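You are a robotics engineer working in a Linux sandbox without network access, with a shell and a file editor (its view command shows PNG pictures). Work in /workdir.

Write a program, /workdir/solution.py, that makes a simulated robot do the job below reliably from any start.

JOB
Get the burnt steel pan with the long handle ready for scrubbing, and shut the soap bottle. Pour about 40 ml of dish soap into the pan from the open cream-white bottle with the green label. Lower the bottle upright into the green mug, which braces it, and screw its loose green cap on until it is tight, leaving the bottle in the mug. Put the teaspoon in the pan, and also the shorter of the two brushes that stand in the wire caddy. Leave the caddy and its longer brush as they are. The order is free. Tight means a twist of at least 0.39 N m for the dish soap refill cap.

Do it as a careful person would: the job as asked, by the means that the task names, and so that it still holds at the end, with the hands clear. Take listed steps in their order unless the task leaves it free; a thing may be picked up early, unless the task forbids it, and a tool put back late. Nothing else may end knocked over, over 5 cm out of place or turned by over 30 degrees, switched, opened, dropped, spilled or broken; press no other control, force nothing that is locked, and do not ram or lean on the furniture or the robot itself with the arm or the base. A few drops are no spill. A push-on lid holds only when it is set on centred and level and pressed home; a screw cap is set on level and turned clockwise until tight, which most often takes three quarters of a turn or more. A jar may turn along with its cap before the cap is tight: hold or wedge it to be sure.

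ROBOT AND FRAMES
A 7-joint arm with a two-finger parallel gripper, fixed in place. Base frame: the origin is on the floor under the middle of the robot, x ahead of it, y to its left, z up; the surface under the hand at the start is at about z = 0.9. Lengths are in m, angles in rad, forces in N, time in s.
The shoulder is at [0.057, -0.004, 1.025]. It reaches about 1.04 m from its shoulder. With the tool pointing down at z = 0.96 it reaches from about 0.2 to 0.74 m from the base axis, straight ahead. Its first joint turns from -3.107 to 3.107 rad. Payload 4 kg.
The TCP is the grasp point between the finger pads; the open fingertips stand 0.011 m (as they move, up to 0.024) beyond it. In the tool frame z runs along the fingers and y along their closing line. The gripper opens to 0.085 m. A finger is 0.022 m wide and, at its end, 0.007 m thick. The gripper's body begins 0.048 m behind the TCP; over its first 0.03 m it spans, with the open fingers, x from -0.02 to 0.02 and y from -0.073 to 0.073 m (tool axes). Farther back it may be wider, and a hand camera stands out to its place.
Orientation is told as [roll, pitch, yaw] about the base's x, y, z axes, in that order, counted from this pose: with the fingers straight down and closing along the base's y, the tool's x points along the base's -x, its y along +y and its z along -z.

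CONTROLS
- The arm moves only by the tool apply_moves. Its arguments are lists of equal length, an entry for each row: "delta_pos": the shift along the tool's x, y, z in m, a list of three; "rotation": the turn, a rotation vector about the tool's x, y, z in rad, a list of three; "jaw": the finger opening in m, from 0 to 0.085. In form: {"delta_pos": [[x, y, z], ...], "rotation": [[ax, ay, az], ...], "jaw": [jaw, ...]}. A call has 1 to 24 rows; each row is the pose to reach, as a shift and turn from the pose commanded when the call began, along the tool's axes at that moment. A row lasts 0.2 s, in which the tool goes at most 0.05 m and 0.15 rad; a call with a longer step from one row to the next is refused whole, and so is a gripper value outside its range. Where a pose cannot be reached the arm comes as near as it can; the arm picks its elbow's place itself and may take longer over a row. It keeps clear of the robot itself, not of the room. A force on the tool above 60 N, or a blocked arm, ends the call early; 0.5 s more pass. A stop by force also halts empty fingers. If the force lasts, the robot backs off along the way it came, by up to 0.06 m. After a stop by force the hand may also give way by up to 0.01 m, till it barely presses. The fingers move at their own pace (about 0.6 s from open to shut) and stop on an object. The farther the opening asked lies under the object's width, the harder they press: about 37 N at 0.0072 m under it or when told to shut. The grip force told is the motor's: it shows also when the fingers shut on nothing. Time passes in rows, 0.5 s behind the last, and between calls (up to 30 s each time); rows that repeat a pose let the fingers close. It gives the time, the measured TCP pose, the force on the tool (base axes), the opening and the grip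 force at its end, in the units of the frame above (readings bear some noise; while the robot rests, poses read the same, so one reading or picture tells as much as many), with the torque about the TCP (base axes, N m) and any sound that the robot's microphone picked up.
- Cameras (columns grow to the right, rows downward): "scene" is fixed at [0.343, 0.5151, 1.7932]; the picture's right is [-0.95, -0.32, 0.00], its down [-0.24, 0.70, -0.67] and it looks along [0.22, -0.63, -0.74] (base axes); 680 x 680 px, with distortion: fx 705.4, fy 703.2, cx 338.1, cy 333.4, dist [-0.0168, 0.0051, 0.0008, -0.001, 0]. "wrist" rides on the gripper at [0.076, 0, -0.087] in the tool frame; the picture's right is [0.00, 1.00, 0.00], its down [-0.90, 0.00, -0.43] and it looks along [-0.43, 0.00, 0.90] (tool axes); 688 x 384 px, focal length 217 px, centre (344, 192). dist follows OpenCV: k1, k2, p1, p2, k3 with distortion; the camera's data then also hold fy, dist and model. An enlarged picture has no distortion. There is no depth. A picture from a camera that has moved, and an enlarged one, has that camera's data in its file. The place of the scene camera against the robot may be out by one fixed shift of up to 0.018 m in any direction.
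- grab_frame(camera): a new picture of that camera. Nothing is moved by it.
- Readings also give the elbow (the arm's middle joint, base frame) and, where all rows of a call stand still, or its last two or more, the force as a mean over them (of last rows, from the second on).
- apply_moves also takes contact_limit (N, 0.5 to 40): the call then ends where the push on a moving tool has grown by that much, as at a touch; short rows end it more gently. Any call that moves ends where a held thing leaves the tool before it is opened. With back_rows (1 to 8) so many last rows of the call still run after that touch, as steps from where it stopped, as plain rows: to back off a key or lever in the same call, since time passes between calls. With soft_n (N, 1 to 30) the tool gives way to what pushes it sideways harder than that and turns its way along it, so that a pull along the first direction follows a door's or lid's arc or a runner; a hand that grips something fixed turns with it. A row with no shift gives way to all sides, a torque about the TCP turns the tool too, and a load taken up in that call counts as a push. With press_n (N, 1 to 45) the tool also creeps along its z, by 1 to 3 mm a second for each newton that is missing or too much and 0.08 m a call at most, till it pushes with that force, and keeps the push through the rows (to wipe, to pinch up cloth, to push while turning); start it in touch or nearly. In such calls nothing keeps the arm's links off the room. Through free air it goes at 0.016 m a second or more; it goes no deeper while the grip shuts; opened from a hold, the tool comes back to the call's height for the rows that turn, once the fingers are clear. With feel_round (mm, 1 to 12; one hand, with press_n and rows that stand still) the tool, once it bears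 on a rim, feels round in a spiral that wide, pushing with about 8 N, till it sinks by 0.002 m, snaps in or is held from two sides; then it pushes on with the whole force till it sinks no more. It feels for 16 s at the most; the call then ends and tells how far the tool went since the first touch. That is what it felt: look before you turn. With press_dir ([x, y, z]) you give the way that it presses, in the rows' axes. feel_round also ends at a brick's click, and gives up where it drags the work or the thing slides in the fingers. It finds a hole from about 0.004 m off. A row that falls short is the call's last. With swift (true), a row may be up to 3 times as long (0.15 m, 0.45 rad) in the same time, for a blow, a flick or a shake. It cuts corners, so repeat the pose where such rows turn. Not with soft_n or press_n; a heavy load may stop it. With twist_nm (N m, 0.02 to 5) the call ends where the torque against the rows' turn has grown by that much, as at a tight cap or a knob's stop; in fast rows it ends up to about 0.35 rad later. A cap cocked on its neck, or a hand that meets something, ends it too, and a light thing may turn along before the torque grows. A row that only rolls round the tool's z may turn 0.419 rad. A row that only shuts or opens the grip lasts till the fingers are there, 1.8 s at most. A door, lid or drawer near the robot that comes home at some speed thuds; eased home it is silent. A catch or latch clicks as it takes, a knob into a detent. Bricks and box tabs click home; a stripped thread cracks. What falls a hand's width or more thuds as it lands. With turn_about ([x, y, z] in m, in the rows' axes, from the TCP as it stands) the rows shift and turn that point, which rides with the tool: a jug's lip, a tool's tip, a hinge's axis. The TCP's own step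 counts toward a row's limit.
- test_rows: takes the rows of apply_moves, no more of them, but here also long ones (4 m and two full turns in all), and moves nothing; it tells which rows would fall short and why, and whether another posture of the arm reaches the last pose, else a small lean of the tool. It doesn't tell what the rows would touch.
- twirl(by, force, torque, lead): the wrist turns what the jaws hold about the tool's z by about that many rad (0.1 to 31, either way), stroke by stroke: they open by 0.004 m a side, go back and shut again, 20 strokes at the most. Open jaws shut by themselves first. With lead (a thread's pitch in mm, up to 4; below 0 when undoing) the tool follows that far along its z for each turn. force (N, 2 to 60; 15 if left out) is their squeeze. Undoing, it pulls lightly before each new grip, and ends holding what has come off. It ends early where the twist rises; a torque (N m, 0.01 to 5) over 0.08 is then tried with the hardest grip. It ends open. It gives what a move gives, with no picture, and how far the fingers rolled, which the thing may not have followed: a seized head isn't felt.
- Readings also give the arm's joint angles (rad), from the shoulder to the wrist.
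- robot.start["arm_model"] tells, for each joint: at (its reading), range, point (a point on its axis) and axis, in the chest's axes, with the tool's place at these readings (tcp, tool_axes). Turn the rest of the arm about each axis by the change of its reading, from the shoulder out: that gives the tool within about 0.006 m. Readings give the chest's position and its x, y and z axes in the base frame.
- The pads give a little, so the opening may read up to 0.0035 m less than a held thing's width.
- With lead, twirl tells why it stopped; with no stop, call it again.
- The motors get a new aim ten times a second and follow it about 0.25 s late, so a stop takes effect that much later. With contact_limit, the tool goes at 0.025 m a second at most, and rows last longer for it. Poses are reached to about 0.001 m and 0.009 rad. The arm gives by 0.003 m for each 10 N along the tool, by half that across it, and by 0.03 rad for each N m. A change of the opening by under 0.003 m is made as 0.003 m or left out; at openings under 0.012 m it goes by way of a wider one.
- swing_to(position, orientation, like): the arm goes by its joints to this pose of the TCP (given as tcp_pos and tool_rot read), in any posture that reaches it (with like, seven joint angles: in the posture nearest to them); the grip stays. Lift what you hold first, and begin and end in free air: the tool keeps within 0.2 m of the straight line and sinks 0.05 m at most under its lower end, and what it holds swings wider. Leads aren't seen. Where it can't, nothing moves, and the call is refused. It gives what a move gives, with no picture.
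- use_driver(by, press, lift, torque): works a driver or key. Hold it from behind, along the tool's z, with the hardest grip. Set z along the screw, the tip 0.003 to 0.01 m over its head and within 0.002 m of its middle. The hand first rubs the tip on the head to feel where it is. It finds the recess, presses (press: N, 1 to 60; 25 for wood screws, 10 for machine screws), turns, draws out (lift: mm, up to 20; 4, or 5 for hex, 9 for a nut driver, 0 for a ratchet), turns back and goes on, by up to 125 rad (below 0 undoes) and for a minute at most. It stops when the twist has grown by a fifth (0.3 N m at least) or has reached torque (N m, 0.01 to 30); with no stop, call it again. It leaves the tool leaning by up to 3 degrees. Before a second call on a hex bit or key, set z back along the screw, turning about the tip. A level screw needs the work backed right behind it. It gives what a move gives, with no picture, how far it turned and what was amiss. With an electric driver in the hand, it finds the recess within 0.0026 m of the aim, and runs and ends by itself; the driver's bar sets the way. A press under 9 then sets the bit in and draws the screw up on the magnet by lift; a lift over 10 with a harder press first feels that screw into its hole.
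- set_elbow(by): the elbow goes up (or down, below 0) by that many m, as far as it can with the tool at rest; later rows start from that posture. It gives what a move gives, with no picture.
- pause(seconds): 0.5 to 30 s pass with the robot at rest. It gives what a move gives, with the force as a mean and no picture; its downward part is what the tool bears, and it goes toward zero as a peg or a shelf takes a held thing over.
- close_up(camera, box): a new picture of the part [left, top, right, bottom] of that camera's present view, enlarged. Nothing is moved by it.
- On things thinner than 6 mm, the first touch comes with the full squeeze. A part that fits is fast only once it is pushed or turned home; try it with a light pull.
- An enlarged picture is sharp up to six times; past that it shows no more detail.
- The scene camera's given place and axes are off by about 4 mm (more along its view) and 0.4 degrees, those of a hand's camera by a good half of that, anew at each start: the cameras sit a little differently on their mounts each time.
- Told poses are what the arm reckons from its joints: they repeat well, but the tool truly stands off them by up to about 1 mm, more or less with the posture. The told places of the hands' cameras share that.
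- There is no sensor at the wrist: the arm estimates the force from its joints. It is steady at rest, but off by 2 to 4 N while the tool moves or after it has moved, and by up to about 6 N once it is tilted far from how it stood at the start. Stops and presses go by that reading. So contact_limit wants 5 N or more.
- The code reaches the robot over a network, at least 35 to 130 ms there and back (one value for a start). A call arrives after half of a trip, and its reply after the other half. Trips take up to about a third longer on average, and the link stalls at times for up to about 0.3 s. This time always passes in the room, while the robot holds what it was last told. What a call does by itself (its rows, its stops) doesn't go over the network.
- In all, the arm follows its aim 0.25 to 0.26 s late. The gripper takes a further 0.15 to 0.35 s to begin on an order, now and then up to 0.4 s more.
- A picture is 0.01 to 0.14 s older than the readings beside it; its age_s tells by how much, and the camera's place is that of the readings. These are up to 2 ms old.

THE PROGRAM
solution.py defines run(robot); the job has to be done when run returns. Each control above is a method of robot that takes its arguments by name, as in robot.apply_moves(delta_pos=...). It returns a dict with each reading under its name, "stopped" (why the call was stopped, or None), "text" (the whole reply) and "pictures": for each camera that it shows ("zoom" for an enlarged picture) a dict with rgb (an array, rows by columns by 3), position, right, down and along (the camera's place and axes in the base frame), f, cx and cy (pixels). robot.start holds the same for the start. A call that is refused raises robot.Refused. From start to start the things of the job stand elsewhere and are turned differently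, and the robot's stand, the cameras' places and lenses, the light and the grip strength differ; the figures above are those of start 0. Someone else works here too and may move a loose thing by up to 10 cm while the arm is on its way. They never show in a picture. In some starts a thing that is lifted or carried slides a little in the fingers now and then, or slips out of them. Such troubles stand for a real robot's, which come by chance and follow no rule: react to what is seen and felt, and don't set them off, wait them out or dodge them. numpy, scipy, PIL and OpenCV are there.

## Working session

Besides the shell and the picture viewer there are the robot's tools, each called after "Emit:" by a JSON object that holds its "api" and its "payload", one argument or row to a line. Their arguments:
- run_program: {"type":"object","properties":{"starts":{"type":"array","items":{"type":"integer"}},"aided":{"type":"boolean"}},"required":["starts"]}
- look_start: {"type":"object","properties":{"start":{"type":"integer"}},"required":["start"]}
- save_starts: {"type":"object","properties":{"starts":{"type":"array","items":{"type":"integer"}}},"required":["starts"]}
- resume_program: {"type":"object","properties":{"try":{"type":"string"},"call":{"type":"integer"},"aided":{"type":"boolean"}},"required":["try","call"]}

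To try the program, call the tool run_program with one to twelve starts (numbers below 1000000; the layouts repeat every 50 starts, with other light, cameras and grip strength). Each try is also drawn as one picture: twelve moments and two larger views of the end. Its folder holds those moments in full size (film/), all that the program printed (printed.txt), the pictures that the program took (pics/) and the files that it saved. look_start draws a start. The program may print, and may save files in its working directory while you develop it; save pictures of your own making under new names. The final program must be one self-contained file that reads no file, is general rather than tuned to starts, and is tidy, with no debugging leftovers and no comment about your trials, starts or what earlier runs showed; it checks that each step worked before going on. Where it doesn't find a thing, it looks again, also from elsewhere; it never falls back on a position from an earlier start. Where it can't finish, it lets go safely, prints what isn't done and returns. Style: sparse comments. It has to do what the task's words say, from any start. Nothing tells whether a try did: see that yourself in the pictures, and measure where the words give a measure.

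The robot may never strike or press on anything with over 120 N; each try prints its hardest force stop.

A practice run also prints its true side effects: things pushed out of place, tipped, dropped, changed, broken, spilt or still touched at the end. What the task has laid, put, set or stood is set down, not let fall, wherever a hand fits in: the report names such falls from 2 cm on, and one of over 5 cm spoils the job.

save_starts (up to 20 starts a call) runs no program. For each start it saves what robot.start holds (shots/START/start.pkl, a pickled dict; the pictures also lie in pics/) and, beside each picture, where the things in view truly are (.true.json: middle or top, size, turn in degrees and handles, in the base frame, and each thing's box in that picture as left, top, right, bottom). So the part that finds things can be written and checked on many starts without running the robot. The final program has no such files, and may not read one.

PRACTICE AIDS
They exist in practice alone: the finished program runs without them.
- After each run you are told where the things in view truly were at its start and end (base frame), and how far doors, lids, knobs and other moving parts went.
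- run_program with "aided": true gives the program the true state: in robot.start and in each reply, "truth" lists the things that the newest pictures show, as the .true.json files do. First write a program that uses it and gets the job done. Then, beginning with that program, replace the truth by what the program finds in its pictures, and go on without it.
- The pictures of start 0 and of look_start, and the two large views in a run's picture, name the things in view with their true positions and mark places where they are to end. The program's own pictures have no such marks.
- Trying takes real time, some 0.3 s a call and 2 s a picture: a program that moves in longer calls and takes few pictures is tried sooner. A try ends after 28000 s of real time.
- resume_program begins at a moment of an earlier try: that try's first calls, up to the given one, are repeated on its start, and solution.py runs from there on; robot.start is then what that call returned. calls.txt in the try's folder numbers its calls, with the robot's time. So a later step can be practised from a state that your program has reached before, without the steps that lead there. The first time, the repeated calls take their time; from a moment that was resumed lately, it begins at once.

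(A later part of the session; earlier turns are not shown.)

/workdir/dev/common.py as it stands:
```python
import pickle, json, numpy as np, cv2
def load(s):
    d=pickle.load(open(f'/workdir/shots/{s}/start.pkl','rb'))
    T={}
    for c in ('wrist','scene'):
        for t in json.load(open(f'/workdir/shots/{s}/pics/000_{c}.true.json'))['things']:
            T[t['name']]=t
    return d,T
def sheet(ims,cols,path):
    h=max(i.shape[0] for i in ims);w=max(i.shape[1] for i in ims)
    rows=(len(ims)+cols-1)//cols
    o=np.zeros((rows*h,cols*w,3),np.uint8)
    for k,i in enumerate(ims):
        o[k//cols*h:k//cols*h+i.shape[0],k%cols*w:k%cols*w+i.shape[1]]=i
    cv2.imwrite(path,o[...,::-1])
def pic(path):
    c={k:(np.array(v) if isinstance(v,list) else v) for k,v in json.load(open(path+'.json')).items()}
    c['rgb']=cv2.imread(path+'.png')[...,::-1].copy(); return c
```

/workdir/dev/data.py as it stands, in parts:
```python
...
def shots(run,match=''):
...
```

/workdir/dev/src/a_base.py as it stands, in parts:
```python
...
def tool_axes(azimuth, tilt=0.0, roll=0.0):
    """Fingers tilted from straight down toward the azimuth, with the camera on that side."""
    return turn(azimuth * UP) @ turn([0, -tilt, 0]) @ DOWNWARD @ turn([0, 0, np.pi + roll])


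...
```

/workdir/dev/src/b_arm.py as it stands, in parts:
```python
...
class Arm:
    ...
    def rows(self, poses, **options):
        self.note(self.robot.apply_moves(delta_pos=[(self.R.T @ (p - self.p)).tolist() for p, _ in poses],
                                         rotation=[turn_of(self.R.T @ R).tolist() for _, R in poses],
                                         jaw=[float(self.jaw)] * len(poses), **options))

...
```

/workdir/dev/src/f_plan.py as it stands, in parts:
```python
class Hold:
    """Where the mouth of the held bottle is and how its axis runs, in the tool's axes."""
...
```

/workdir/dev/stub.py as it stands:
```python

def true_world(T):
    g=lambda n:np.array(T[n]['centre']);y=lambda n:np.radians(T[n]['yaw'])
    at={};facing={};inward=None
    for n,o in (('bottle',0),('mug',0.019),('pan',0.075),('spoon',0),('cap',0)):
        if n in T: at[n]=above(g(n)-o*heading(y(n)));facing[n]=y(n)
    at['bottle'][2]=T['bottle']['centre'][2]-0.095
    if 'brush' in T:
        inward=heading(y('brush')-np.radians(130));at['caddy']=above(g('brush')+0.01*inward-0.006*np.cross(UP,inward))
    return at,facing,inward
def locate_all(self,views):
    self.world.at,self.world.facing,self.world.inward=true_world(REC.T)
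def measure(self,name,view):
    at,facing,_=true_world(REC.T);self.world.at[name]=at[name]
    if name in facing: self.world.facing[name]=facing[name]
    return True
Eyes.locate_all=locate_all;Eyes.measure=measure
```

View /workdir/view/b.png

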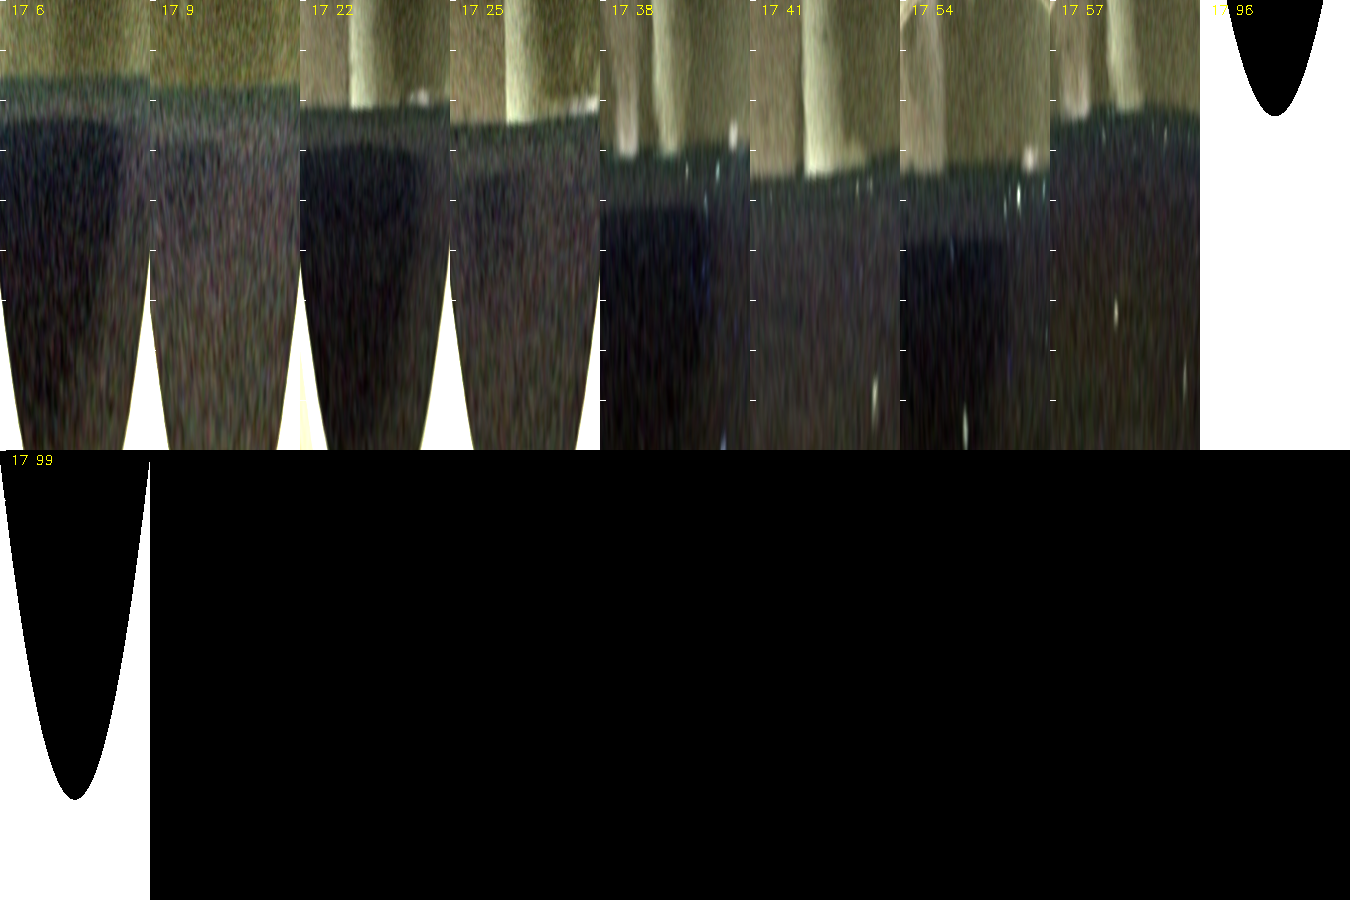

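View /workdir/view/a.png

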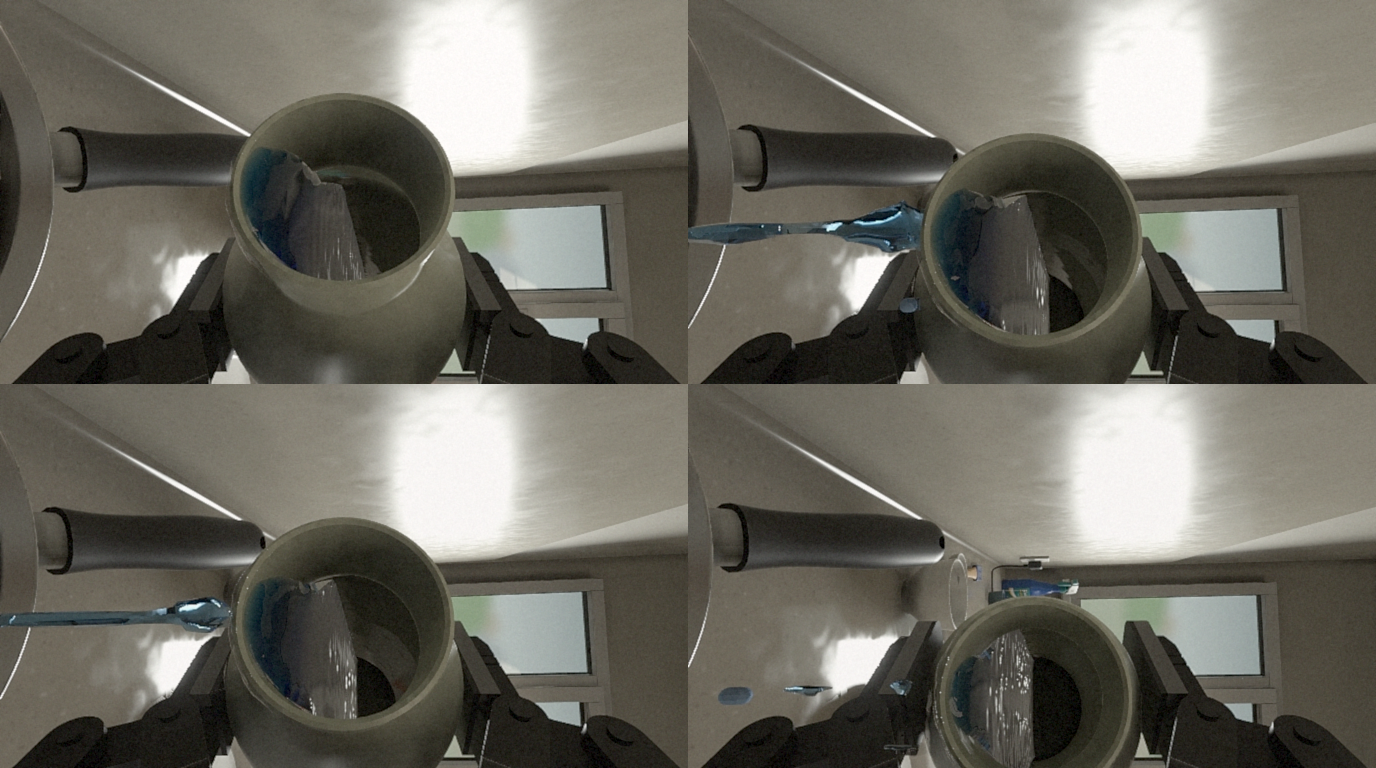

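```bash
cd /workdir/dev; python3 - <<'E'
from data import *
last=None
for o in shots('022*'):
    if 'bottle' not in o.T or o.n==last: continue
    last=o.n+1
    b=o.T['bottle'];Q=tool_axes(0,0.9)@o.R.T
    print(o.n,(1000*Q@(np.array(b['centre'])-o.p)).round(1),b['tilt'],np.degrees(np.arccos((o.R@Hold.SQUARE)[2])).round(1),o.gripper_width)
E
grep "bottle\[" ../runs/022_start17/log.txt | sed -e 's/apply_moves //' -e 's/, /,/g' | cut -c1-130 | sed -n '8,50p'
```

```text
1 [  0.7   0.  -23.4] 0 0.2 0.0643
5 [  0.3   0.4 -23.6] 0 0.2 0.0643
8 [  0.7   0.1 -23.9] 0 0.2 0.0643
17 [ -0.3  -0.2 -22.9] 83 83.0 0.0643
21 [  0.5   0.  -23.4] 0 0.3 0.0643
24 [  0.6  -0.2 -23.8] 0 0.4 0.0643
33 [  0.4  -0.2 -26.2] 85 84.4 0.0639
37 [ -0.4   0.1 -26.3] 3 0.4 0.0639
40 [  0.1  -0.3 -26.5] 3 0.4 0.0639
49 [  0.3   0.4 -26.8] 85 85.1 0.0639
53 [ -0.7  -0.3 -32.9] 4 0.4 0.0639
56 [ -0.5  -0.3 -32. ] 5 0.4 0.0639
91 [ -3.2  -0.4 -37.5] 87 86.9 0.0639
95 [ -3.5  -0.  -40.2] 6 0.1 0.0639
98 [ -6.1  -0.3 -43.9] 6 0.1 0.0639
12 85.1 go p[0.7659,-0.2398,1.0608] w0.0643 F[-0.5,-0.6,-6.7]   bottle[0.756,-0.261,1.058] y-33 t83
13 86.2 pause wait p[0.7655,-0.2403,1.0607] w0.0643 F[-0.2,-0.4,-6.1]   bottle[0.756,-0.262,1.058] y-33 t83
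14 87.2 pause wait p[0.7655,-0.2403,1.0606] w0.0643 F[-0.3,-0.4,-6.1]   bottle[0.756,-0.261,1.058] y-33 t83
18 93.2  p[0.7877,-0.1859,1.1364] w0.0643 F[-2.0,0.3,-3.9]   bottle[0.788,-0.186,1.113] y-78 t0
19 94.1 gauge/go p[0.7957,-0.1738,1.1428] w0.0643 F[-2.9,2.0,-3.5]   bottle[0.796,-0.174,1.119] y-77 t0
23 98.4 gauge/go p[0.6454,-0.1736,1.1428] w0.0643 F[-2.8,0.2,-4.3]   bottle[0.646,-0.173,1.119] y-77 t0
24 0.0 close_up gauge/regard_bottle/held_bottle/close_up pNone w0.0000 FNone   bottle[0.646,-0.174,1.119] y-77 t0
25 0.0 close_up gauge/regard_bottle/held_bottle/close_up pNone w0.0000 FNone   bottle[0.645,-0.174,1.119] y-77 t0
26 101.6 gauge/go p[0.795,-0.1735,1.144] w0.0639 F[-0.9,1.3,-3.8]   bottle[0.795,-0.173,1.117] y-76 t3
27 106.4  p[0.7651,-0.2406,1.0546] w0.0639 F[-1.1,1.2,-5.4]   bottle[0.755,-0.265,1.049] y-36 t78
28 108.0 go p[0.7662,-0.2411,1.0611] w0.0639 F[-1.8,1.4,-3.4]   bottle[0.756,-0.265,1.058] y-28 t85
29 109.0 pause wait p[0.7662,-0.241,1.0613] w0.0639 F[-1.8,1.1,-2.6]   bottle[0.756,-0.265,1.059] y-28 t85
34 116.1  p[0.7888,-0.187,1.1358] w0.0639 F[-1.1,-0.4,-1.5]   bottle[0.789,-0.187,1.109] y-76 t3
35 117.0 gauge/go p[0.7956,-0.1734,1.1435] w0.0639 F[-3.9,-0.6,-4.0]   bottle[0.796,-0.173,1.117] y-76 t3
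36 118.6 pause gauge/wait p[0.7954,-0.1735,1.1433] w0.0639 F[-4.0,-0.7,-4.0]   bottle[0.795,-0.173,1.117] y-76 t3
38 0.0 close_up gauge/regard_bottle/held_bottle/close_up pNone w0.0000 FNone   bottle[0.796,-0.173,1.117] y-76 t3
39 121.2 gauge/go p[0.6441,-0.1729,1.1415] w0.0639 F[-1.4,0.3,-4.1]   bottle[0.644,-0.173,1.115] y-76 t3
41 0.0 close_up gauge/regard_bottle/held_bottle/close_up pNone w0.0000 FNone   bottle[0.645,-0.173,1.115] y-76 t3
42 123.9 gauge/go p[0.7958,-0.1744,1.1441] w0.0639 F[-1.3,-1.4,-2.6]   bottle[0.796,-0.174,1.117] y-76 t3
43 128.5  p[0.765,-0.2396,1.0569] w0.0639 F[0.1,1.4,-4.9]   bottle[0.755,-0.264,1.052] y-34 t79
44 129.4 go p[0.7656,-0.2405,1.0627] w0.0639 F[-1.0,0.1,-5.2]   bottle[0.755,-0.265,1.06] y-27 t85
50 137.3  p[0.7897,-0.1871,1.136] w0.0639 F[-1.8,-0.2,-4.3]   bottle[0.789,-0.187,1.103] y-76 t4
51 138.1 gauge/go p[0.7948,-0.1744,1.1426] w0.0639 F[-2.5,0.4,-2.7]   bottle[0.794,-0.174,1.11] y-76 t4
55 142.7 gauge/go p[0.6444,-0.1731,1.142] w0.0639 F[-1.6,0.1,-2.5]   bottle[0.644,-0.172,1.109] y-76 t5
56 0.0 close_up gauge/regard_bottle/held_bottle/close_up pNone w0.0000 FNone   bottle[0.644,-0.173,1.11] y-76 t5
58 145.7 gauge/go p[0.7954,-0.1742,1.1423] w0.0639 F[-1.5,-0.8,-3.8]   bottle[0.795,-0.173,1.109] y-76 t5
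59 150.3  p[0.7651,-0.2395,1.0593] w0.0639 F[-1.3,0.2,-3.9]   bottle[0.748,-0.272,1.054] y-29 t81
60 151.1 go p[0.7665,-0.2396,1.066] w0.0639 F[-0.7,1.5,-5.5]   bottle[0.749,-0.272,1.064] y-22 t87
61 152.2 pause wait p[0.7661,-0.2401,1.0662] w0.0639 F[-0.8,1.4,-4.8]   bottle[0.748,-0.273,1.064] y-22 t87
92 187.7  p[0.7889,-0.1876,1.1358] w0.0639 F[-2.1,2.3,-1.2]   bottle[0.785,-0.186,1.096] y-76 t6
93 188.7 gauge/go p[0.795,-0.1733,1.1429] w0.0639 F[-1.7,1.1,-3.3]   bottle[0.791,-0.172,1.103] y-76 t6
94 190.3 pause gauge/wait p[0.7952,-0.1734,1.1432] w0.0639 F[-1.4,0.2,-3.9]   bottle[0.792,-0.172,1.103] y-76 t6
97 193.2 gauge/go p[0.6447,-0.1732,1.1429] w0.0639 F[-3.3,0.9,-3.3]   bottle[0.639,-0.17,1.099] y-76 t6
98 0.0 close_up gauge/regard_bottle/held_bottle/close_up pNone w0.0000 FNone   bottle[0.639,-0.171,1.099] y-76 t6
99 0.0 close_up gauge/regard_bottle/held_bottle/close_up pNone w0.0000 FNone   bottle[0.64,-0.172,1.099] y-76 t6
100 195.8 gauge/go p[0.7956,-0.1735,1.1431] w0.0639 F[-0.9,-0.8,-4.0]   bottle[0.79,-0.171,1.099] y-76 t6
```

```bash
cd /workdir/dev; ls -la . src; wc -l src/*.py rec.py stub.py; cat src/a_base.py
```

```text
.:
total 120
drwxr-xr-x 3 agent agent 4096 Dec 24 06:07 .
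drwxr-xr-x 8 agent agent 4096 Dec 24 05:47 ..
-rw-r--r-- 1 agent agent 2177 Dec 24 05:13 collect.py
-rw-r--r-- 1 agent agent  773 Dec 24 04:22 common.py
-rw-r--r-- 1 agent agent 1330 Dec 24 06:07 data.py
-rw-r--r-- 1 agent agent 1064 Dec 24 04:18 e1.py
-rw-r--r-- 1 agent agent 1492 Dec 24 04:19 e2.py
-rw-r--r-- 1 agent agent 1201 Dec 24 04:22 e3.py
-rw-r--r-- 1 agent agent 1325 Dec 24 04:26 e4.py
-rw-r--r-- 1 agent agent 1511 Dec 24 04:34 e5.py
-rw-r--r-- 1 agent agent 1101 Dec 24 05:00 e6.py
-rw-r--r-- 1 agent agent 1659 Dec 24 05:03 e7.py
-rw-r--r-- 1 agent agent  770 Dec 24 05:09 e8.py
-rw-r--r-- 1 agent agent  992 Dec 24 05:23 fake.py
-rw-r--r-- 1 agent agent 1251 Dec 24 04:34 kin0.py
-rw-r--r-- 1 agent agent 2394 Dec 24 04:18 lib0.py
-rw-r--r-- 1 agent agent 2620 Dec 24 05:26 rec.py
-rw-r--r-- 1 agent agent  229 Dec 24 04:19 sh.py
drwxr-xr-x 2 agent agent 4096 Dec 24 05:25 src
-rw-r--r-- 1 agent agent  811 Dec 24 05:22 stub.py
-rw-r--r-- 1 agent agent  671 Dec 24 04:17 t1.py
-rw-r--r-- 1 agent agent  734 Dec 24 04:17 t2.py
-rw-r--r-- 1 agent agent 2270 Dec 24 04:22 t3.py
-rw-r--r-- 1 agent agent  758 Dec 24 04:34 t4.py
-rw-r--r-- 1 agent agent 1064 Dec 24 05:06 t5.py
-rw-r--r-- 1 agent agent 1267 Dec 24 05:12 t6.py
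-rw-r--r-- 1 agent agent  822 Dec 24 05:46 tlev.py
-rw-r--r-- 1 agent agent 2576 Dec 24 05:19 tplan.py
-rw-r--r-- 1 agent agent  839 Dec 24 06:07 tunw.py
-rw-r--r-- 1 agent agent 1033 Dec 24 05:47 x1.py

src:
total 68
drwxr-xr-x 2 agent agent  4096 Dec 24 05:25 .
drwxr-xr-x 3 agent agent  4096 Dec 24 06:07 ..
-rw-r--r-- 1 agent agent  6479 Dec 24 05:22 a_base.py
-rw-r--r-- 1 agent agent 11240 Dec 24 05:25 b_arm.py
-rw-r--r-- 1 agent agent  6298 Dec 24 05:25 c_cam.py
-rw-r--r-- 1 agent agent  3307 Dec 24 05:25 d_fit.py
-rw-r--r-- 1 agent agent  4664 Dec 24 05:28 e_eyes.py
-rw-r--r-- 1 agent agent  7009 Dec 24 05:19 f_plan.py
-rw-r--r-- 1 agent agent 10360 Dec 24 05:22 g_job.py
  166 src/a_base.py
  236 src/b_arm.py
  121 src/c_cam.py
   70 src/d_fit.py
   89 src/e_eyes.py
  124 src/f_plan.py
  230 src/g_job.py
   47 rec.py
   17 stub.py
 1100 total
"""Soap the pan, cap the bottle in the mug, and lay the teaspoon and the short brush in the pan."""
import itertools

import cv2
import numpy as np
from scipy import ndimage, optimize
from scipy.spatial.transform import Rotation

UP = np.array([0.0, 0.0, 1.0])
DOWNWARD = np.diag([-1.0, 1.0, -1.0])
COUNTER = 0.9
OPEN = 0.085

# Sizes of the things; heights count from each thing's foot.
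BOTTLE_R, BOTTLE_H, SHOULDER_H, NECK_R, NECK_H, BOTTLE_WALL = 0.033, 0.19, 0.1335, 0.0145, 0.1715, 0.0012
MUG_R, MUG_H, MUG_FLOOR = 0.040, 0.094, 0.007
CAP_R, CAP_H = 0.0183, 0.0175
PAN_R, PAN_H, PAN_FLOOR, PAN_REACH = 0.069, 0.068, 0.004, 0.215
SPOON_L = 0.14
BRUSH_R, BRUSH_GRIP_H, BRUSH_FOOT = 0.0085, 0.10, 0.078

DOSE = 40.0
BOTTLE_GRIP_H, BOTTLE_TILT, CARRY_H = 0.118, 0.9, 0.125
CAP_JAW, SPOON_JAW, BRUSH_JAW = 0.052, 0.03, 0.045


class Trouble(Exception):
    """A step did not work out."""


def unit(v):
    v = np.asarray(v, float)
    return v / np.linalg.norm(v, axis=-1, keepdims=True)


def heading(azimuth):
    return np.stack([np.cos(azimuth), np.sin(azimuth), np.zeros_like(azimuth)], -1)


def azimuth_of(v):
    return float(np.arctan2(v[1], v[0]))


def wrap(angle):
    return (angle + np.pi) % (2 * np.pi) - np.pi


def above(p, height=0.0):
    return np.array([p[0], p[1], COUNTER + height])


def apart(p, q):
    return float(np.hypot(p[0] - q[0], p[1] - q[1]))


def turn(rotvec):
    return cv2.Rodrigues(np.array(rotvec, float))[0]


def turn_of(R):
    return Rotation.from_matrix(R).as_rotvec()


def turn_between(a, b):
    axis = np.cross(a, b)
    return turn(axis * np.arctan2(np.linalg.norm(axis), a @ b) / (np.linalg.norm(axis) + 1e-12))


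def tool_axes(azimuth, tilt=0.0, roll=0.0):
    """Fingers tilted from straight down toward the azimuth, with the camera on that side."""
    return turn(azimuth * UP) @ turn([0, -tilt, 0]) @ DOWNWARD @ turn([0, 0, np.pi + roll])


def ring(count):
    return heading(np.arange(count) * 2 * np.pi / count)


def ramp(x, low, high):
    return np.clip((x - low) / (high - low), 0.0, 1.0)


def fingertip(jaw):
    """How far the fingertips stand beyond the TCP at this opening."""
    return float(np.interp(jaw, [0.0, 0.025, 0.045, 0.065, OPEN], [0.024, 0.024, 0.022, 0.018, 0.011]))


def beads(a, b, radius, count):
    """Spheres (x, y, z, radius) along a line."""
    return np.c_[np.linspace(a, b, count), np.full(count, radius)]


def hand_spheres(jaw):
    half = jaw / 2
    parts = [beads([0, 0, -0.10], [0, 0, -0.13], 0.039, 3), beads([0, 0, -0.16], [0, 0, -0.31], 0.047, 6),
             beads([0.066, -0.028, -0.155], [0.066, 0.028, -0.155], 0.026, 3),
             [[0.083, 0, -0.099, 0.028], [-0.052, 0, -0.092, 0.027]]]
    for side in (-1, 1):
        knuckle = side * (0.033 + 0.5 * half)
        parts += [beads([0, side * (half + 0.003), fingertip(jaw) - 0.011], [0, side * (half + 0.006), -0.015], 0.011, 3),
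                  beads([0, side * (half + 0.012), -0.028], [0, knuckle, -0.048], 0.017, 3),
                  beads([0, knuckle, -0.066], [0, side * 0.012, -0.072], 0.022, 3)]
    return np.vstack(parts)


class Kinematics:
    def __init__(self, start):
        model = start["arm_model"]
        origin, axes = np.array(start["chest position"]), np.array(start["chest axes"])
        self.at = np.array(model["at"])
        self.low, self.high = np.array(model["range"]).T
        self.points = np.array(model["point"]) @ axes + origin
        self.axes = unit(np.array(model["axis"]) @ axes)
        self.tcp = np.array(model["tcp"]) @ axes + origin
        self.tool = Rotation.from_matrix((np.array(model["tool_axes"]) @ axes).T).as_matrix()
        self.shoulder = np.array([*self.points[0, :2], self.points[1, 2]])
        self.upper, self.fore, self.hand = np.linalg.norm(np.diff([*self.points[1::2], self.tcp], axis=0), axis=1)

    def forward(self, q):
        """The TCP, the tool's axes, and a point and the axis of each joint."""
        R, shift = np.eye(3), np.zeros(3)
        points, axes = np.empty((7, 3)), np.empty((7, 3))
        for i in range(7):
            points[i], axes[i] = R @ self.points[i] + shift, R @ self.axes[i]
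            R = R @ turn(self.axes[i] * (q[i] - self.at[i]))
            shift = points[i] - R @ self.points[i]
        return R @ self.tcp + shift, R @ self.tool, points, axes

    def follow(self, q, p, R):
        """The posture that reaches the pose from a nearby posture, or None."""
        for k in range(25):
            tcp, tool, points, axes = self.forward(q)
            error = np.r_[p - tcp, 0.3 * turn_of(R @ tool.T)]
            if k > 3 and np.linalg.norm(error) < 5e-4:
                return q
            J = np.vstack([np.cross(axes, tcp - points).T, 0.3 * axes.T])
            inverse = J.T @ np.linalg.inv(J @ J.T + 1e-4 * np.eye(6))
            ease = np.clip(self.low + 0.4 - q, 0, None) - np.clip(q - self.high + 0.4, 0, None)
            ease[2] -= 0.2 * q[2]
            step = inverse @ error + (k < 3) * (np.eye(7) - inverse @ J) @ ease
            q = np.clip(q + step * min(1.0, 0.4 / (np.abs(step).max() + 1e-9)), self.low, self.high)
        return None

    def solve(self, p, R):
        """An elbow-up posture, with the wrist bent downward where its joints have room for that, or None."""
        wrist = p - self.hand * R[:, 2] - self.shoulder
        span = np.linalg.norm(wrist)
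        bend = (span ** 2 - self.upper ** 2 - self.fore ** 2) / (2 * self.upper * self.fore)
        if not -0.9 < bend < 0.995:
            return None
        q = np.zeros(7)
        q[0], q[3] = azimuth_of(wrist), np.arccos(bend)
        q[1] = np.arccos(wrist[2] / span) - np.arctan2(self.fore * np.sin(q[3]), self.upper + self.fore * bend)
        _, tool, _, axes = self.forward(q)
        basis = np.array([np.cross(axes[5], axes[4]), axes[5], axes[4]])
        M = basis @ R @ tool.T @ basis.T
        a, b, c = np.arctan2(M[1, 2], M[0, 2]), np.arccos(np.clip(M[2, 2], -1, 1)), np.arctan2(M[2, 1], -M[2, 0])
        c *= np.sign(axes[4] @ axes[6])
        found = [self.follow(np.r_[q[:4], seed], p, R) for seed in ([a, b, c], [wrap(a + np.pi), -b, wrap(c + np.pi)])]
        return max((q for q in found if q is not None), default=None,
                   key=lambda q: min((self.high - np.abs(q))[4::2].min(), 0.6) + 0.1 * (q[5] > 0))

    def margin(self, q):
        return float(min((q - self.low).min(), (self.high - q).min()))

    def radial(self, p):
        return azimuth_of(p - self.shoulder)
```

```bash
cd /workdir/dev; cat src/b_arm.py src/c_cam.py
```

```text
def post_distance(P, centre, radius, top):
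    out = np.hypot(P[:, 0] - centre[0], P[:, 1] - centre[1]) - radius
    return corner_distance(out, P[:, 2] - COUNTER - top)


def corner_distance(*gaps):
    gaps = np.array(gaps)
    return np.linalg.norm(np.maximum(gaps, 0), axis=0) + np.minimum(gaps.max(axis=0), 0)


def rod_distance(P, a, b, radius):
    along = np.clip((P - a) @ (b - a) / ((b - a) @ (b - a)), 0, 1)
    return np.linalg.norm(P - a - along[:, None] * (b - a), axis=1) - radius


class World:
    """Where the things were last seen, and how near a set of spheres comes to them."""

    def __init__(self):
        self.at = {}
        self.facing = {}
        self.inward = None

    def distances(self, P):
        at, facing = self.at, self.facing
        yield "counter", P[:, 2] - COUNTER
        if "bottle" in at:
            for radius, top in ((BOTTLE_R, 0.145), (0.027, 0.163), (0.02, 0.2)):
                yield "bottle", post_distance(P, at["bottle"], radius, top)
        if "mug" in at:
            yield "mug", post_distance(P, at["mug"], MUG_R, MUG_H)
            if "mug" in facing:
                yield "mug", post_distance(P, at["mug"] + 0.06 * heading(facing["mug"]), 0.017, 0.085)
        if "cap" in at:
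            yield "cap", post_distance(P, at["cap"], CAP_R, CAP_H)
        if "spoon" in at and "spoon" in facing:
            half = heading(facing["spoon"]) * (SPOON_L / 2 - 0.01)
            yield "spoon", rod_distance(P, above(at["spoon"]) - half, above(at["spoon"]) + half, 0.012)
        if "pan" in at:
            wall = np.abs(np.hypot(*(P - at["pan"]).T[:2]) - PAN_R + 0.003) - 0.004
            yield "pan", corner_distance(wall, P[:, 2] - COUNTER - PAN_H)
            if "pan" in facing:
                way = heading(facing["pan"])
                yield "pan", rod_distance(P, above(at["pan"], 0.056) + PAN_R * way,
                                          above(at["pan"], 0.087) + (PAN_REACH - 0.01) * way, 0.013)
        if self.inward is None:
            return
        depth = P @ self.inward
        backs = [at[name] @ self.inward + room for name, room in (("pan", PAN_R), ("caddy", 0.12)) if name in at]
        if backs:
            yield "wall", max(backs) - depth
        if "caddy" in at:
            along = np.cross(UP, self.inward)
            if "pan" in at and (at["caddy"] - at["pan"]) @ along < 0:
                along = -along
            front, side, height = at["caddy"] @ self.inward - depth, (P - at["caddy"]) @ along, P[:, 2] - COUNTER
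            for reach, half, top in ((0.04, 0.155, 0.095), (0.012, 0.142, 0.165), (0.045, 0.12, 0.165)):
                yield "caddy", corner_distance(front - reach, np.abs(side) - half, height - top)
            yield "caddy", corner_distance(front - 0.04, np.abs(side - 0.03) - 0.08, height - 0.25)
            yield "tap", corner_distance(front - 0.22, np.abs(side - 0.2) - 0.04, height - 0.40)

    def clearance(self, spheres, skip=()):
        return min((float((d - spheres[:, 3]).min()) for name, d in self.distances(spheres[:, :3]) if name not in skip),
                   default=1.0)


def between(a, b, step, swivel):
    """Poses from a to b, at most a step and a swivel apart."""
    spin = turn_of(a[1].T @ b[1])
    count = int(max(1, np.ceil(np.linalg.norm(b[0] - a[0]) / step), np.ceil(np.linalg.norm(spin) / swivel)))
    return [(a[0] + (b[0] - a[0]) * k / count, a[1] @ turn(spin * k / count)) for k in range(1, count + 1)]


def through(poses, step, swivel):
    return poses[:1] + [pose for a, b in zip(poses, poses[1:]) for pose in between(a, b, step, swivel)]


def placed(spheres, p, R):
    return np.c_[spheres[:, :3] @ R.T + p, spheres[:, 3]]


class Arm:
    def __init__(self, robot, world):
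        self.robot, self.world = robot, world
        self.model = Kinematics(robot.start)
        self.jaw = OPEN
        self.load = None
        self.note(robot.start)

    def note(self, reply):
        self.p = np.array(reply["tcp_pos"])
        self.R = Rotation.from_euler("xyz", reply["tool_rot"]).as_matrix() @ DOWNWARD
        self.q = np.array(reply["joint angles"])
        self.width = reply["gripper_width"]
        self.force, self.torque = np.array(reply.get("mean force", reply["force"])), np.array(reply["torque"])
        self.time = reply["t"]
        self.stopped = reply["stopped"]

    def rows(self, poses, **options):
        self.note(self.robot.apply_moves(delta_pos=[(self.R.T @ (p - self.p)).tolist() for p, _ in poses],
                                         rotation=[turn_of(self.R.T @ R).tolist() for _, R in poses],
                                         jaw=[float(self.jaw)] * len(poses), **options))

    def trace(self, poses, step=0.04, swivel=0.12, **options):
        """Moves through the poses; False where the arm was stopped or fell short."""
        path = through([(self.p, self.R)] + poses, step, swivel)[1:]
        size = int(np.ceil(len(path) / np.ceil(len(path) / 24)))
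        for k in range(0, len(path), size):
            part = path[k:k + size]
            self.rows(part, **options)
            if self.stopped or not self.near(*part[-1], 0.006, 0.025):
                return False
        return True

    def go(self, p, R=None, **options):
        return self.trace([(p, self.R if R is None else R)], **options)

    def near(self, p, R, shift, angle):
        return np.linalg.norm(p - self.p) < shift and np.linalg.norm(turn_of(self.R.T @ R)) < angle

    def settle(self, p, R, shift=0.001, angle=0.008):
        for _ in range(4):
            if self.near(p, R, shift, angle):
                return
            self.go(p, R)

    def feel(self, p, R=None, limit=6.0, step=0.003):
        """Creeps toward the pose; True where something was touched on the way."""
        self.go(p, R, step=step, contact_limit=limit)
        return bool(self.stopped)

    def grip(self, jaw):
        if jaw != self.jaw:
            self.jaw = jaw
            self.rows([(self.p, self.R)] * 2)

    def wait(self, seconds):
        self.note(self.robot.pause(seconds=seconds))

    def body(self, p, R, q=None, jaw=None):
        """Spheres over the hand and its load and, given a posture, over the arm's links."""
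        spheres = hand_spheres(self.width if jaw is None else jaw)
        parts = [placed(spheres if self.load is None else np.vstack([spheres, self.load]), p, R)]
        if q is not None:
            shoulder, elbow, wrist = self.model.forward(q)[2][1::2]
            parts += [beads(shoulder, elbow, 0.052, 10)[2:], beads(elbow, wrist, 0.052, 8)]
        return np.vstack(parts)

    def room(self, poses, skip=(), jaw=None, q=None):
        """The least clearance along the poses and the postures that reach them; -1 where one is out of reach."""
        least, postures = 1.0, []
        for p, R in poses:
            q = self.model.solve(p, R) if q is None else self.model.follow(q, p, R)
            if q is None or self.model.margin(q) < 0.06:
                return -1.0, None
            least = min(least, self.world.clearance(self.body(p, R, q, jaw), skip))
            postures.append(q)
        return least, np.array(postures)

    def choose(self, options, skip=(), jaw=None, onward=False, need=0.003, enough=0.03, nimble=True):
        """Of (cost, poses, label) options, the poses and label with most room and ease for the arm."""
        best, chosen = -np.inf, None
        for cost, poses, label in sorted(options, key=lambda option: option[0]):
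            if 2.0 - cost <= best:
                break
            path = through([(self.p, self.R)] * onward + poses, 0.06, 0.25)[onward:]
            room, postures = self.room(path, skip, jaw, self.q if onward else None)
            if room < need:
                continue
            ease = min(min(self.model.margin(q) + 0.1, abs(q[5]) if nimble else 1.0) for q in postures)
            rating = np.sqrt(min(room / enough, 1.0)) + min(ease / 0.35, 1.0) - cost
            if rating > best:
                best, chosen = rating, (poses, label)
        if chosen is None:
            raise Trouble("there is no room for the hand")
        return chosen

    def stations(self, a, b, splits=2):
        """Postures to swing through from a to b, so that the hand does not sag on its way."""
        middle = (a + b) / 2
        ends = [self.model.forward(q)[0][2] for q in (a, b)]
        lowest = min(self.model.forward(q)[0][2] for q in np.linspace(a, b, 7))
        p, R = self.model.forward(middle)[:2]
        if splits == 0 or lowest > min(ends) - 0.03:
            return [b]
        middle = self.model.follow(middle, np.r_[p[:2], np.mean(ends)], R)
        return [b] if middle is None else self.stations(a, middle, splits - 1) + self.stations(middle, b, splits - 1)

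    def swing_room(self, stations):
        postures = [q for a, b in zip(stations, stations[1:]) for q in np.linspace(a, b, int(np.abs(b - a).max() / 0.08) + 3)]
        return min(self.world.clearance(self.body(*self.model.forward(q)[:2], q)) for q in postures)

    def swing(self, q, splits=2):
        p, R = self.model.forward(q)[:2]
        try:
            self.note(self.robot.swing_to(position=p.tolist(), like=q.tolist(),
                                          orientation=Rotation.from_matrix(R @ DOWNWARD).as_euler("xyz").tolist()))
        except self.robot.Refused:
            return splits > 0 and self.swing((self.q + q) / 2, splits - 1) and self.swing(q, splits - 1)
        return not self.stopped

    def raised(self, p, R, height):
        """The pose lifted to that height, and drawn toward the robot as far as reach requires."""
        for back in (0.0, 0.04, 0.08, 0.12, 0.18) if p[2] < COUNTER + height else ():
            top = above(p, height) - back * heading(self.model.radial(p))
            q = self.model.solve(top, R)
            if q is not None and self.model.margin(q) > 0.05:
                return top
        return p

    def travel(self, p, R):
        """Goes through free air to the pose, over whatever is in the way."""
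        goal = self.model.solve(p, R)
        if goal is None:
            raise Trouble("a pose is out of reach")
        routes = []
        for height in (0.0, 0.16, 0.24, 0.30, 0.36):
            first, second = self.raised(self.p, self.R, height), self.raised(p, R, height)
            a, b = self.model.follow(self.q, first, self.R), self.model.follow(goal, second, R)
            if a is not None and b is not None:
                stations = self.stations(a, b)
                routes.append((self.swing_room([a] + stations), first, stations))
                if routes[-1][0] > 0.035:
                    break
        room, first, stations = max(routes, key=lambda route: route[0], default=(-1.0, None, None))
        if room < 0.005:
            raise Trouble("no free way was found")
        if np.linalg.norm(first - self.p) > 0.003:
            self.go(first)
        for q in stations:
            if not self.swing(q) and (self.stopped or not self.go(*self.model.forward(q)[:2])):
                raise Trouble("the arm was stopped on its way")
        if not self.near(p, R, 0.003, 0.015) and not self.go(p, R, step=0.03):
            raise Trouble("the arm did not get to its pose")


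EYE = np.array([0.076, 0.0, -0.087])
EYE_AXES = np.array([[0.0, 1.0, 0.0], [-0.902, 0.0, -0.4317], [-0.4317, 0.0, 0.902]])


class View:
    """A picture with its camera. Colours are logarithms, counted from the given grey."""

    def __init__(self, picture, grey=None, correction=None, cover=None):
        self.told = np.array(picture["position"], float)
        self.told_axes = Rotation.from_matrix([picture["right"], picture["down"], picture["along"]]).as_matrix()
        self.focal = np.array([picture["f"], picture.get("fy", picture["f"])], float)
        self.centre = np.array([picture["cx"], picture["cy"]], float) - 0.5
        self.dist = picture.get("dist")
        self.correct(np.zeros(6) if correction is None else correction)
        self.rgb = np.asarray(picture["rgb"], np.float32)
        self.grey = np.median(self.rgb, axis=(0, 1)) if grey is None else grey
        self.hidden = np.zeros(self.rgb.shape[:2], bool) if cover is None else self.behind(cover)
        self.blurred = {}

    def correct(self, correction):
        """Shifts and turns the camera in its own axes."""
        self.position = self.told + correction[:3] @ self.told_axes
        self.axes = turn(correction[3:]) @ self.told_axes

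    def project(self, P):
        local = (np.asarray(P, float) - self.position) @ self.axes.T
        flat = local[..., :2] / np.maximum(local[..., 2:], 1e-3)
        if self.dist is not None:
            k1, k2, p1, p2, k3 = self.dist
            x, y = np.clip(flat[..., 0], -1.5, 1.5), np.clip(flat[..., 1], -1.5, 1.5)
            r2 = x * x + y * y
            gain = 1 + r2 * (k1 + r2 * (k2 + r2 * k3))
            flat = np.stack([x * gain + 2 * p1 * x * y + p2 * (r2 + 2 * x * x),
                             y * gain + p1 * (r2 + 2 * y * y) + 2 * p2 * x * y], -1)
        return flat * self.focal + self.centre

    def ray(self, pixel):
        flat = (np.asarray(pixel, float) - self.centre) / self.focal
        return unit(np.concatenate([flat, np.ones_like(flat[..., :1])], -1) @ self.axes)

    def scale(self, P):
        """Pixels to the metre at a point."""
        return self.focal[0] / np.maximum((P - self.position) @ self.axes[2], 0.01)

    def behind(self, spheres):
        rows, columns = self.rgb.shape[:2]
        rays = self.ray(np.stack(np.meshgrid(np.arange(1.5, columns, 4), np.arange(1.5, rows, 4)), -1))
        offsets = spheres[:, :3] - self.told
        tangent = np.sum(offsets ** 2, axis=1) - spheres[:, 3] ** 2
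        hit = (rays @ offsets[tangent > 0].T > np.sqrt(tangent[tangent > 0])).any(-1)
        return cv2.resize(hit.astype(np.uint8), (columns, rows), interpolation=cv2.INTER_NEAREST) > 0

    def sample(self, P, blur=0.7):
        """Lightness, green over red and green over blue at the points; NaN where they are out of sight."""
        blur = max(0.5, round(2 * blur) / 2)
        if blur not in self.blurred:
            red, green, blue = cv2.split(np.log(cv2.GaussianBlur(self.rgb, (0, 0), blur) / np.float32(self.grey) + 0.06))
            self.blurred[blur] = cv2.merge([(red + 2 * green + blue) / 4, green - red, green - blue])
            self.blurred[blur][self.hidden] = np.nan
        pixels = np.clip(self.project(P), -9, 9999).astype(np.float32)
        values = cv2.remap(self.blurred[blur], pixels.reshape(len(pixels), -1, 2), None, cv2.INTER_LINEAR,
                           borderMode=cv2.BORDER_CONSTANT, borderValue=(np.nan,) * 3)
        return np.moveaxis(values.reshape(*pixels.shape[:-1], 3), -1, 0)


def average(values, share=0.5):
    """The mean over the last axis; NaN where less than that share of it is in sight."""
    seen = np.isfinite(values).sum(-1)
    return np.where(seen >= share * values.shape[-1], np.nansum(values, -1) / np.maximum(seen, 1), np.nan)


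def lattice(halves, steps):
    axes = [np.arange(-round(half / step), round(half / step) + 1) * step for half, step in zip(halves, steps)]
    return np.stack(np.meshgrid(*axes, indexing="ij"), -1).reshape(-1, len(axes))


def patch(centre, half, step):
    return centre + lattice([half, half, 0], [step] * 3)


def peak(score, places):
    scores = np.nan_to_num(score(places), nan=-1.0)
    return places[scores.argmax()], float(scores.max())


def edge_marks(view, points, outward, measure, reach):
    """Where the measure falls most steeply across an outline: pixels, and normals scaled by how clear that is."""
    steps = np.linspace(-1.3, 1.3, 53) * reach
    scale = view.scale(points)
    pixel = 1 / np.median(scale)
    profile = measure(*view.sample(points[:, None] + steps[:, None] * outward[:, None], 1.0))
    width = max(0.1 * reach, 0.7 * pixel) / (steps[1] - steps[0])
    fall = -2.5 * width * ndimage.gaussian_filter1d(profile, width, axis=1, order=1, mode="nearest", truncate=2.5)
    fall = np.nan_to_num(fall) * (np.abs(steps) <= reach) * (1 - 0.25 * (steps / reach) ** 2)
    tangent = unit(np.gradient(view.project(points), axis=0) + 1e-9)
    marks = view.project(points + steps[fall.argmax(1), None] * outward)
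    return marks, tangent[:, ::-1] * [1, -1] / scale[:, None], ramp(fall.max(1), 0.02, 0.08)


def fit_outline(views, outline, params, spread, reaches):
    """Fits outline(params, view), a list of (points, outward, measure), to edges; also gives the share that fits."""
    prior = params = np.array(params, float)
    for reach in reaches:
        found = [edge_marks(view, *part, reach) for view in views for part in outline(params, view)]
        marks, normals, weights = (np.concatenate(column) for column in zip(*found))
        slack = reach / 4

        def misses(x):
            pixels = np.concatenate([view.project(part[0]) for view in views for part in outline(x, view)])
            return np.sum((pixels - marks) * normals, axis=1) / slack

        params = optimize.least_squares(lambda x: np.r_[weights * np.arcsinh(misses(x)), (x - prior) / spread],
                                        params, loss="soft_l1", x_scale=spread, max_nfev=25).x
    return params, float(np.mean((weights > 0.3) & (np.abs(misses(params)) < 1.5)))


def circle(centre, radius, measure, axis=UP, span=(-np.pi, np.pi), count=72):
    outward = heading(np.linspace(*span, count, endpoint=False)) @ turn_between(UP, axis).T
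    return centre + radius * outward, outward, measure
```

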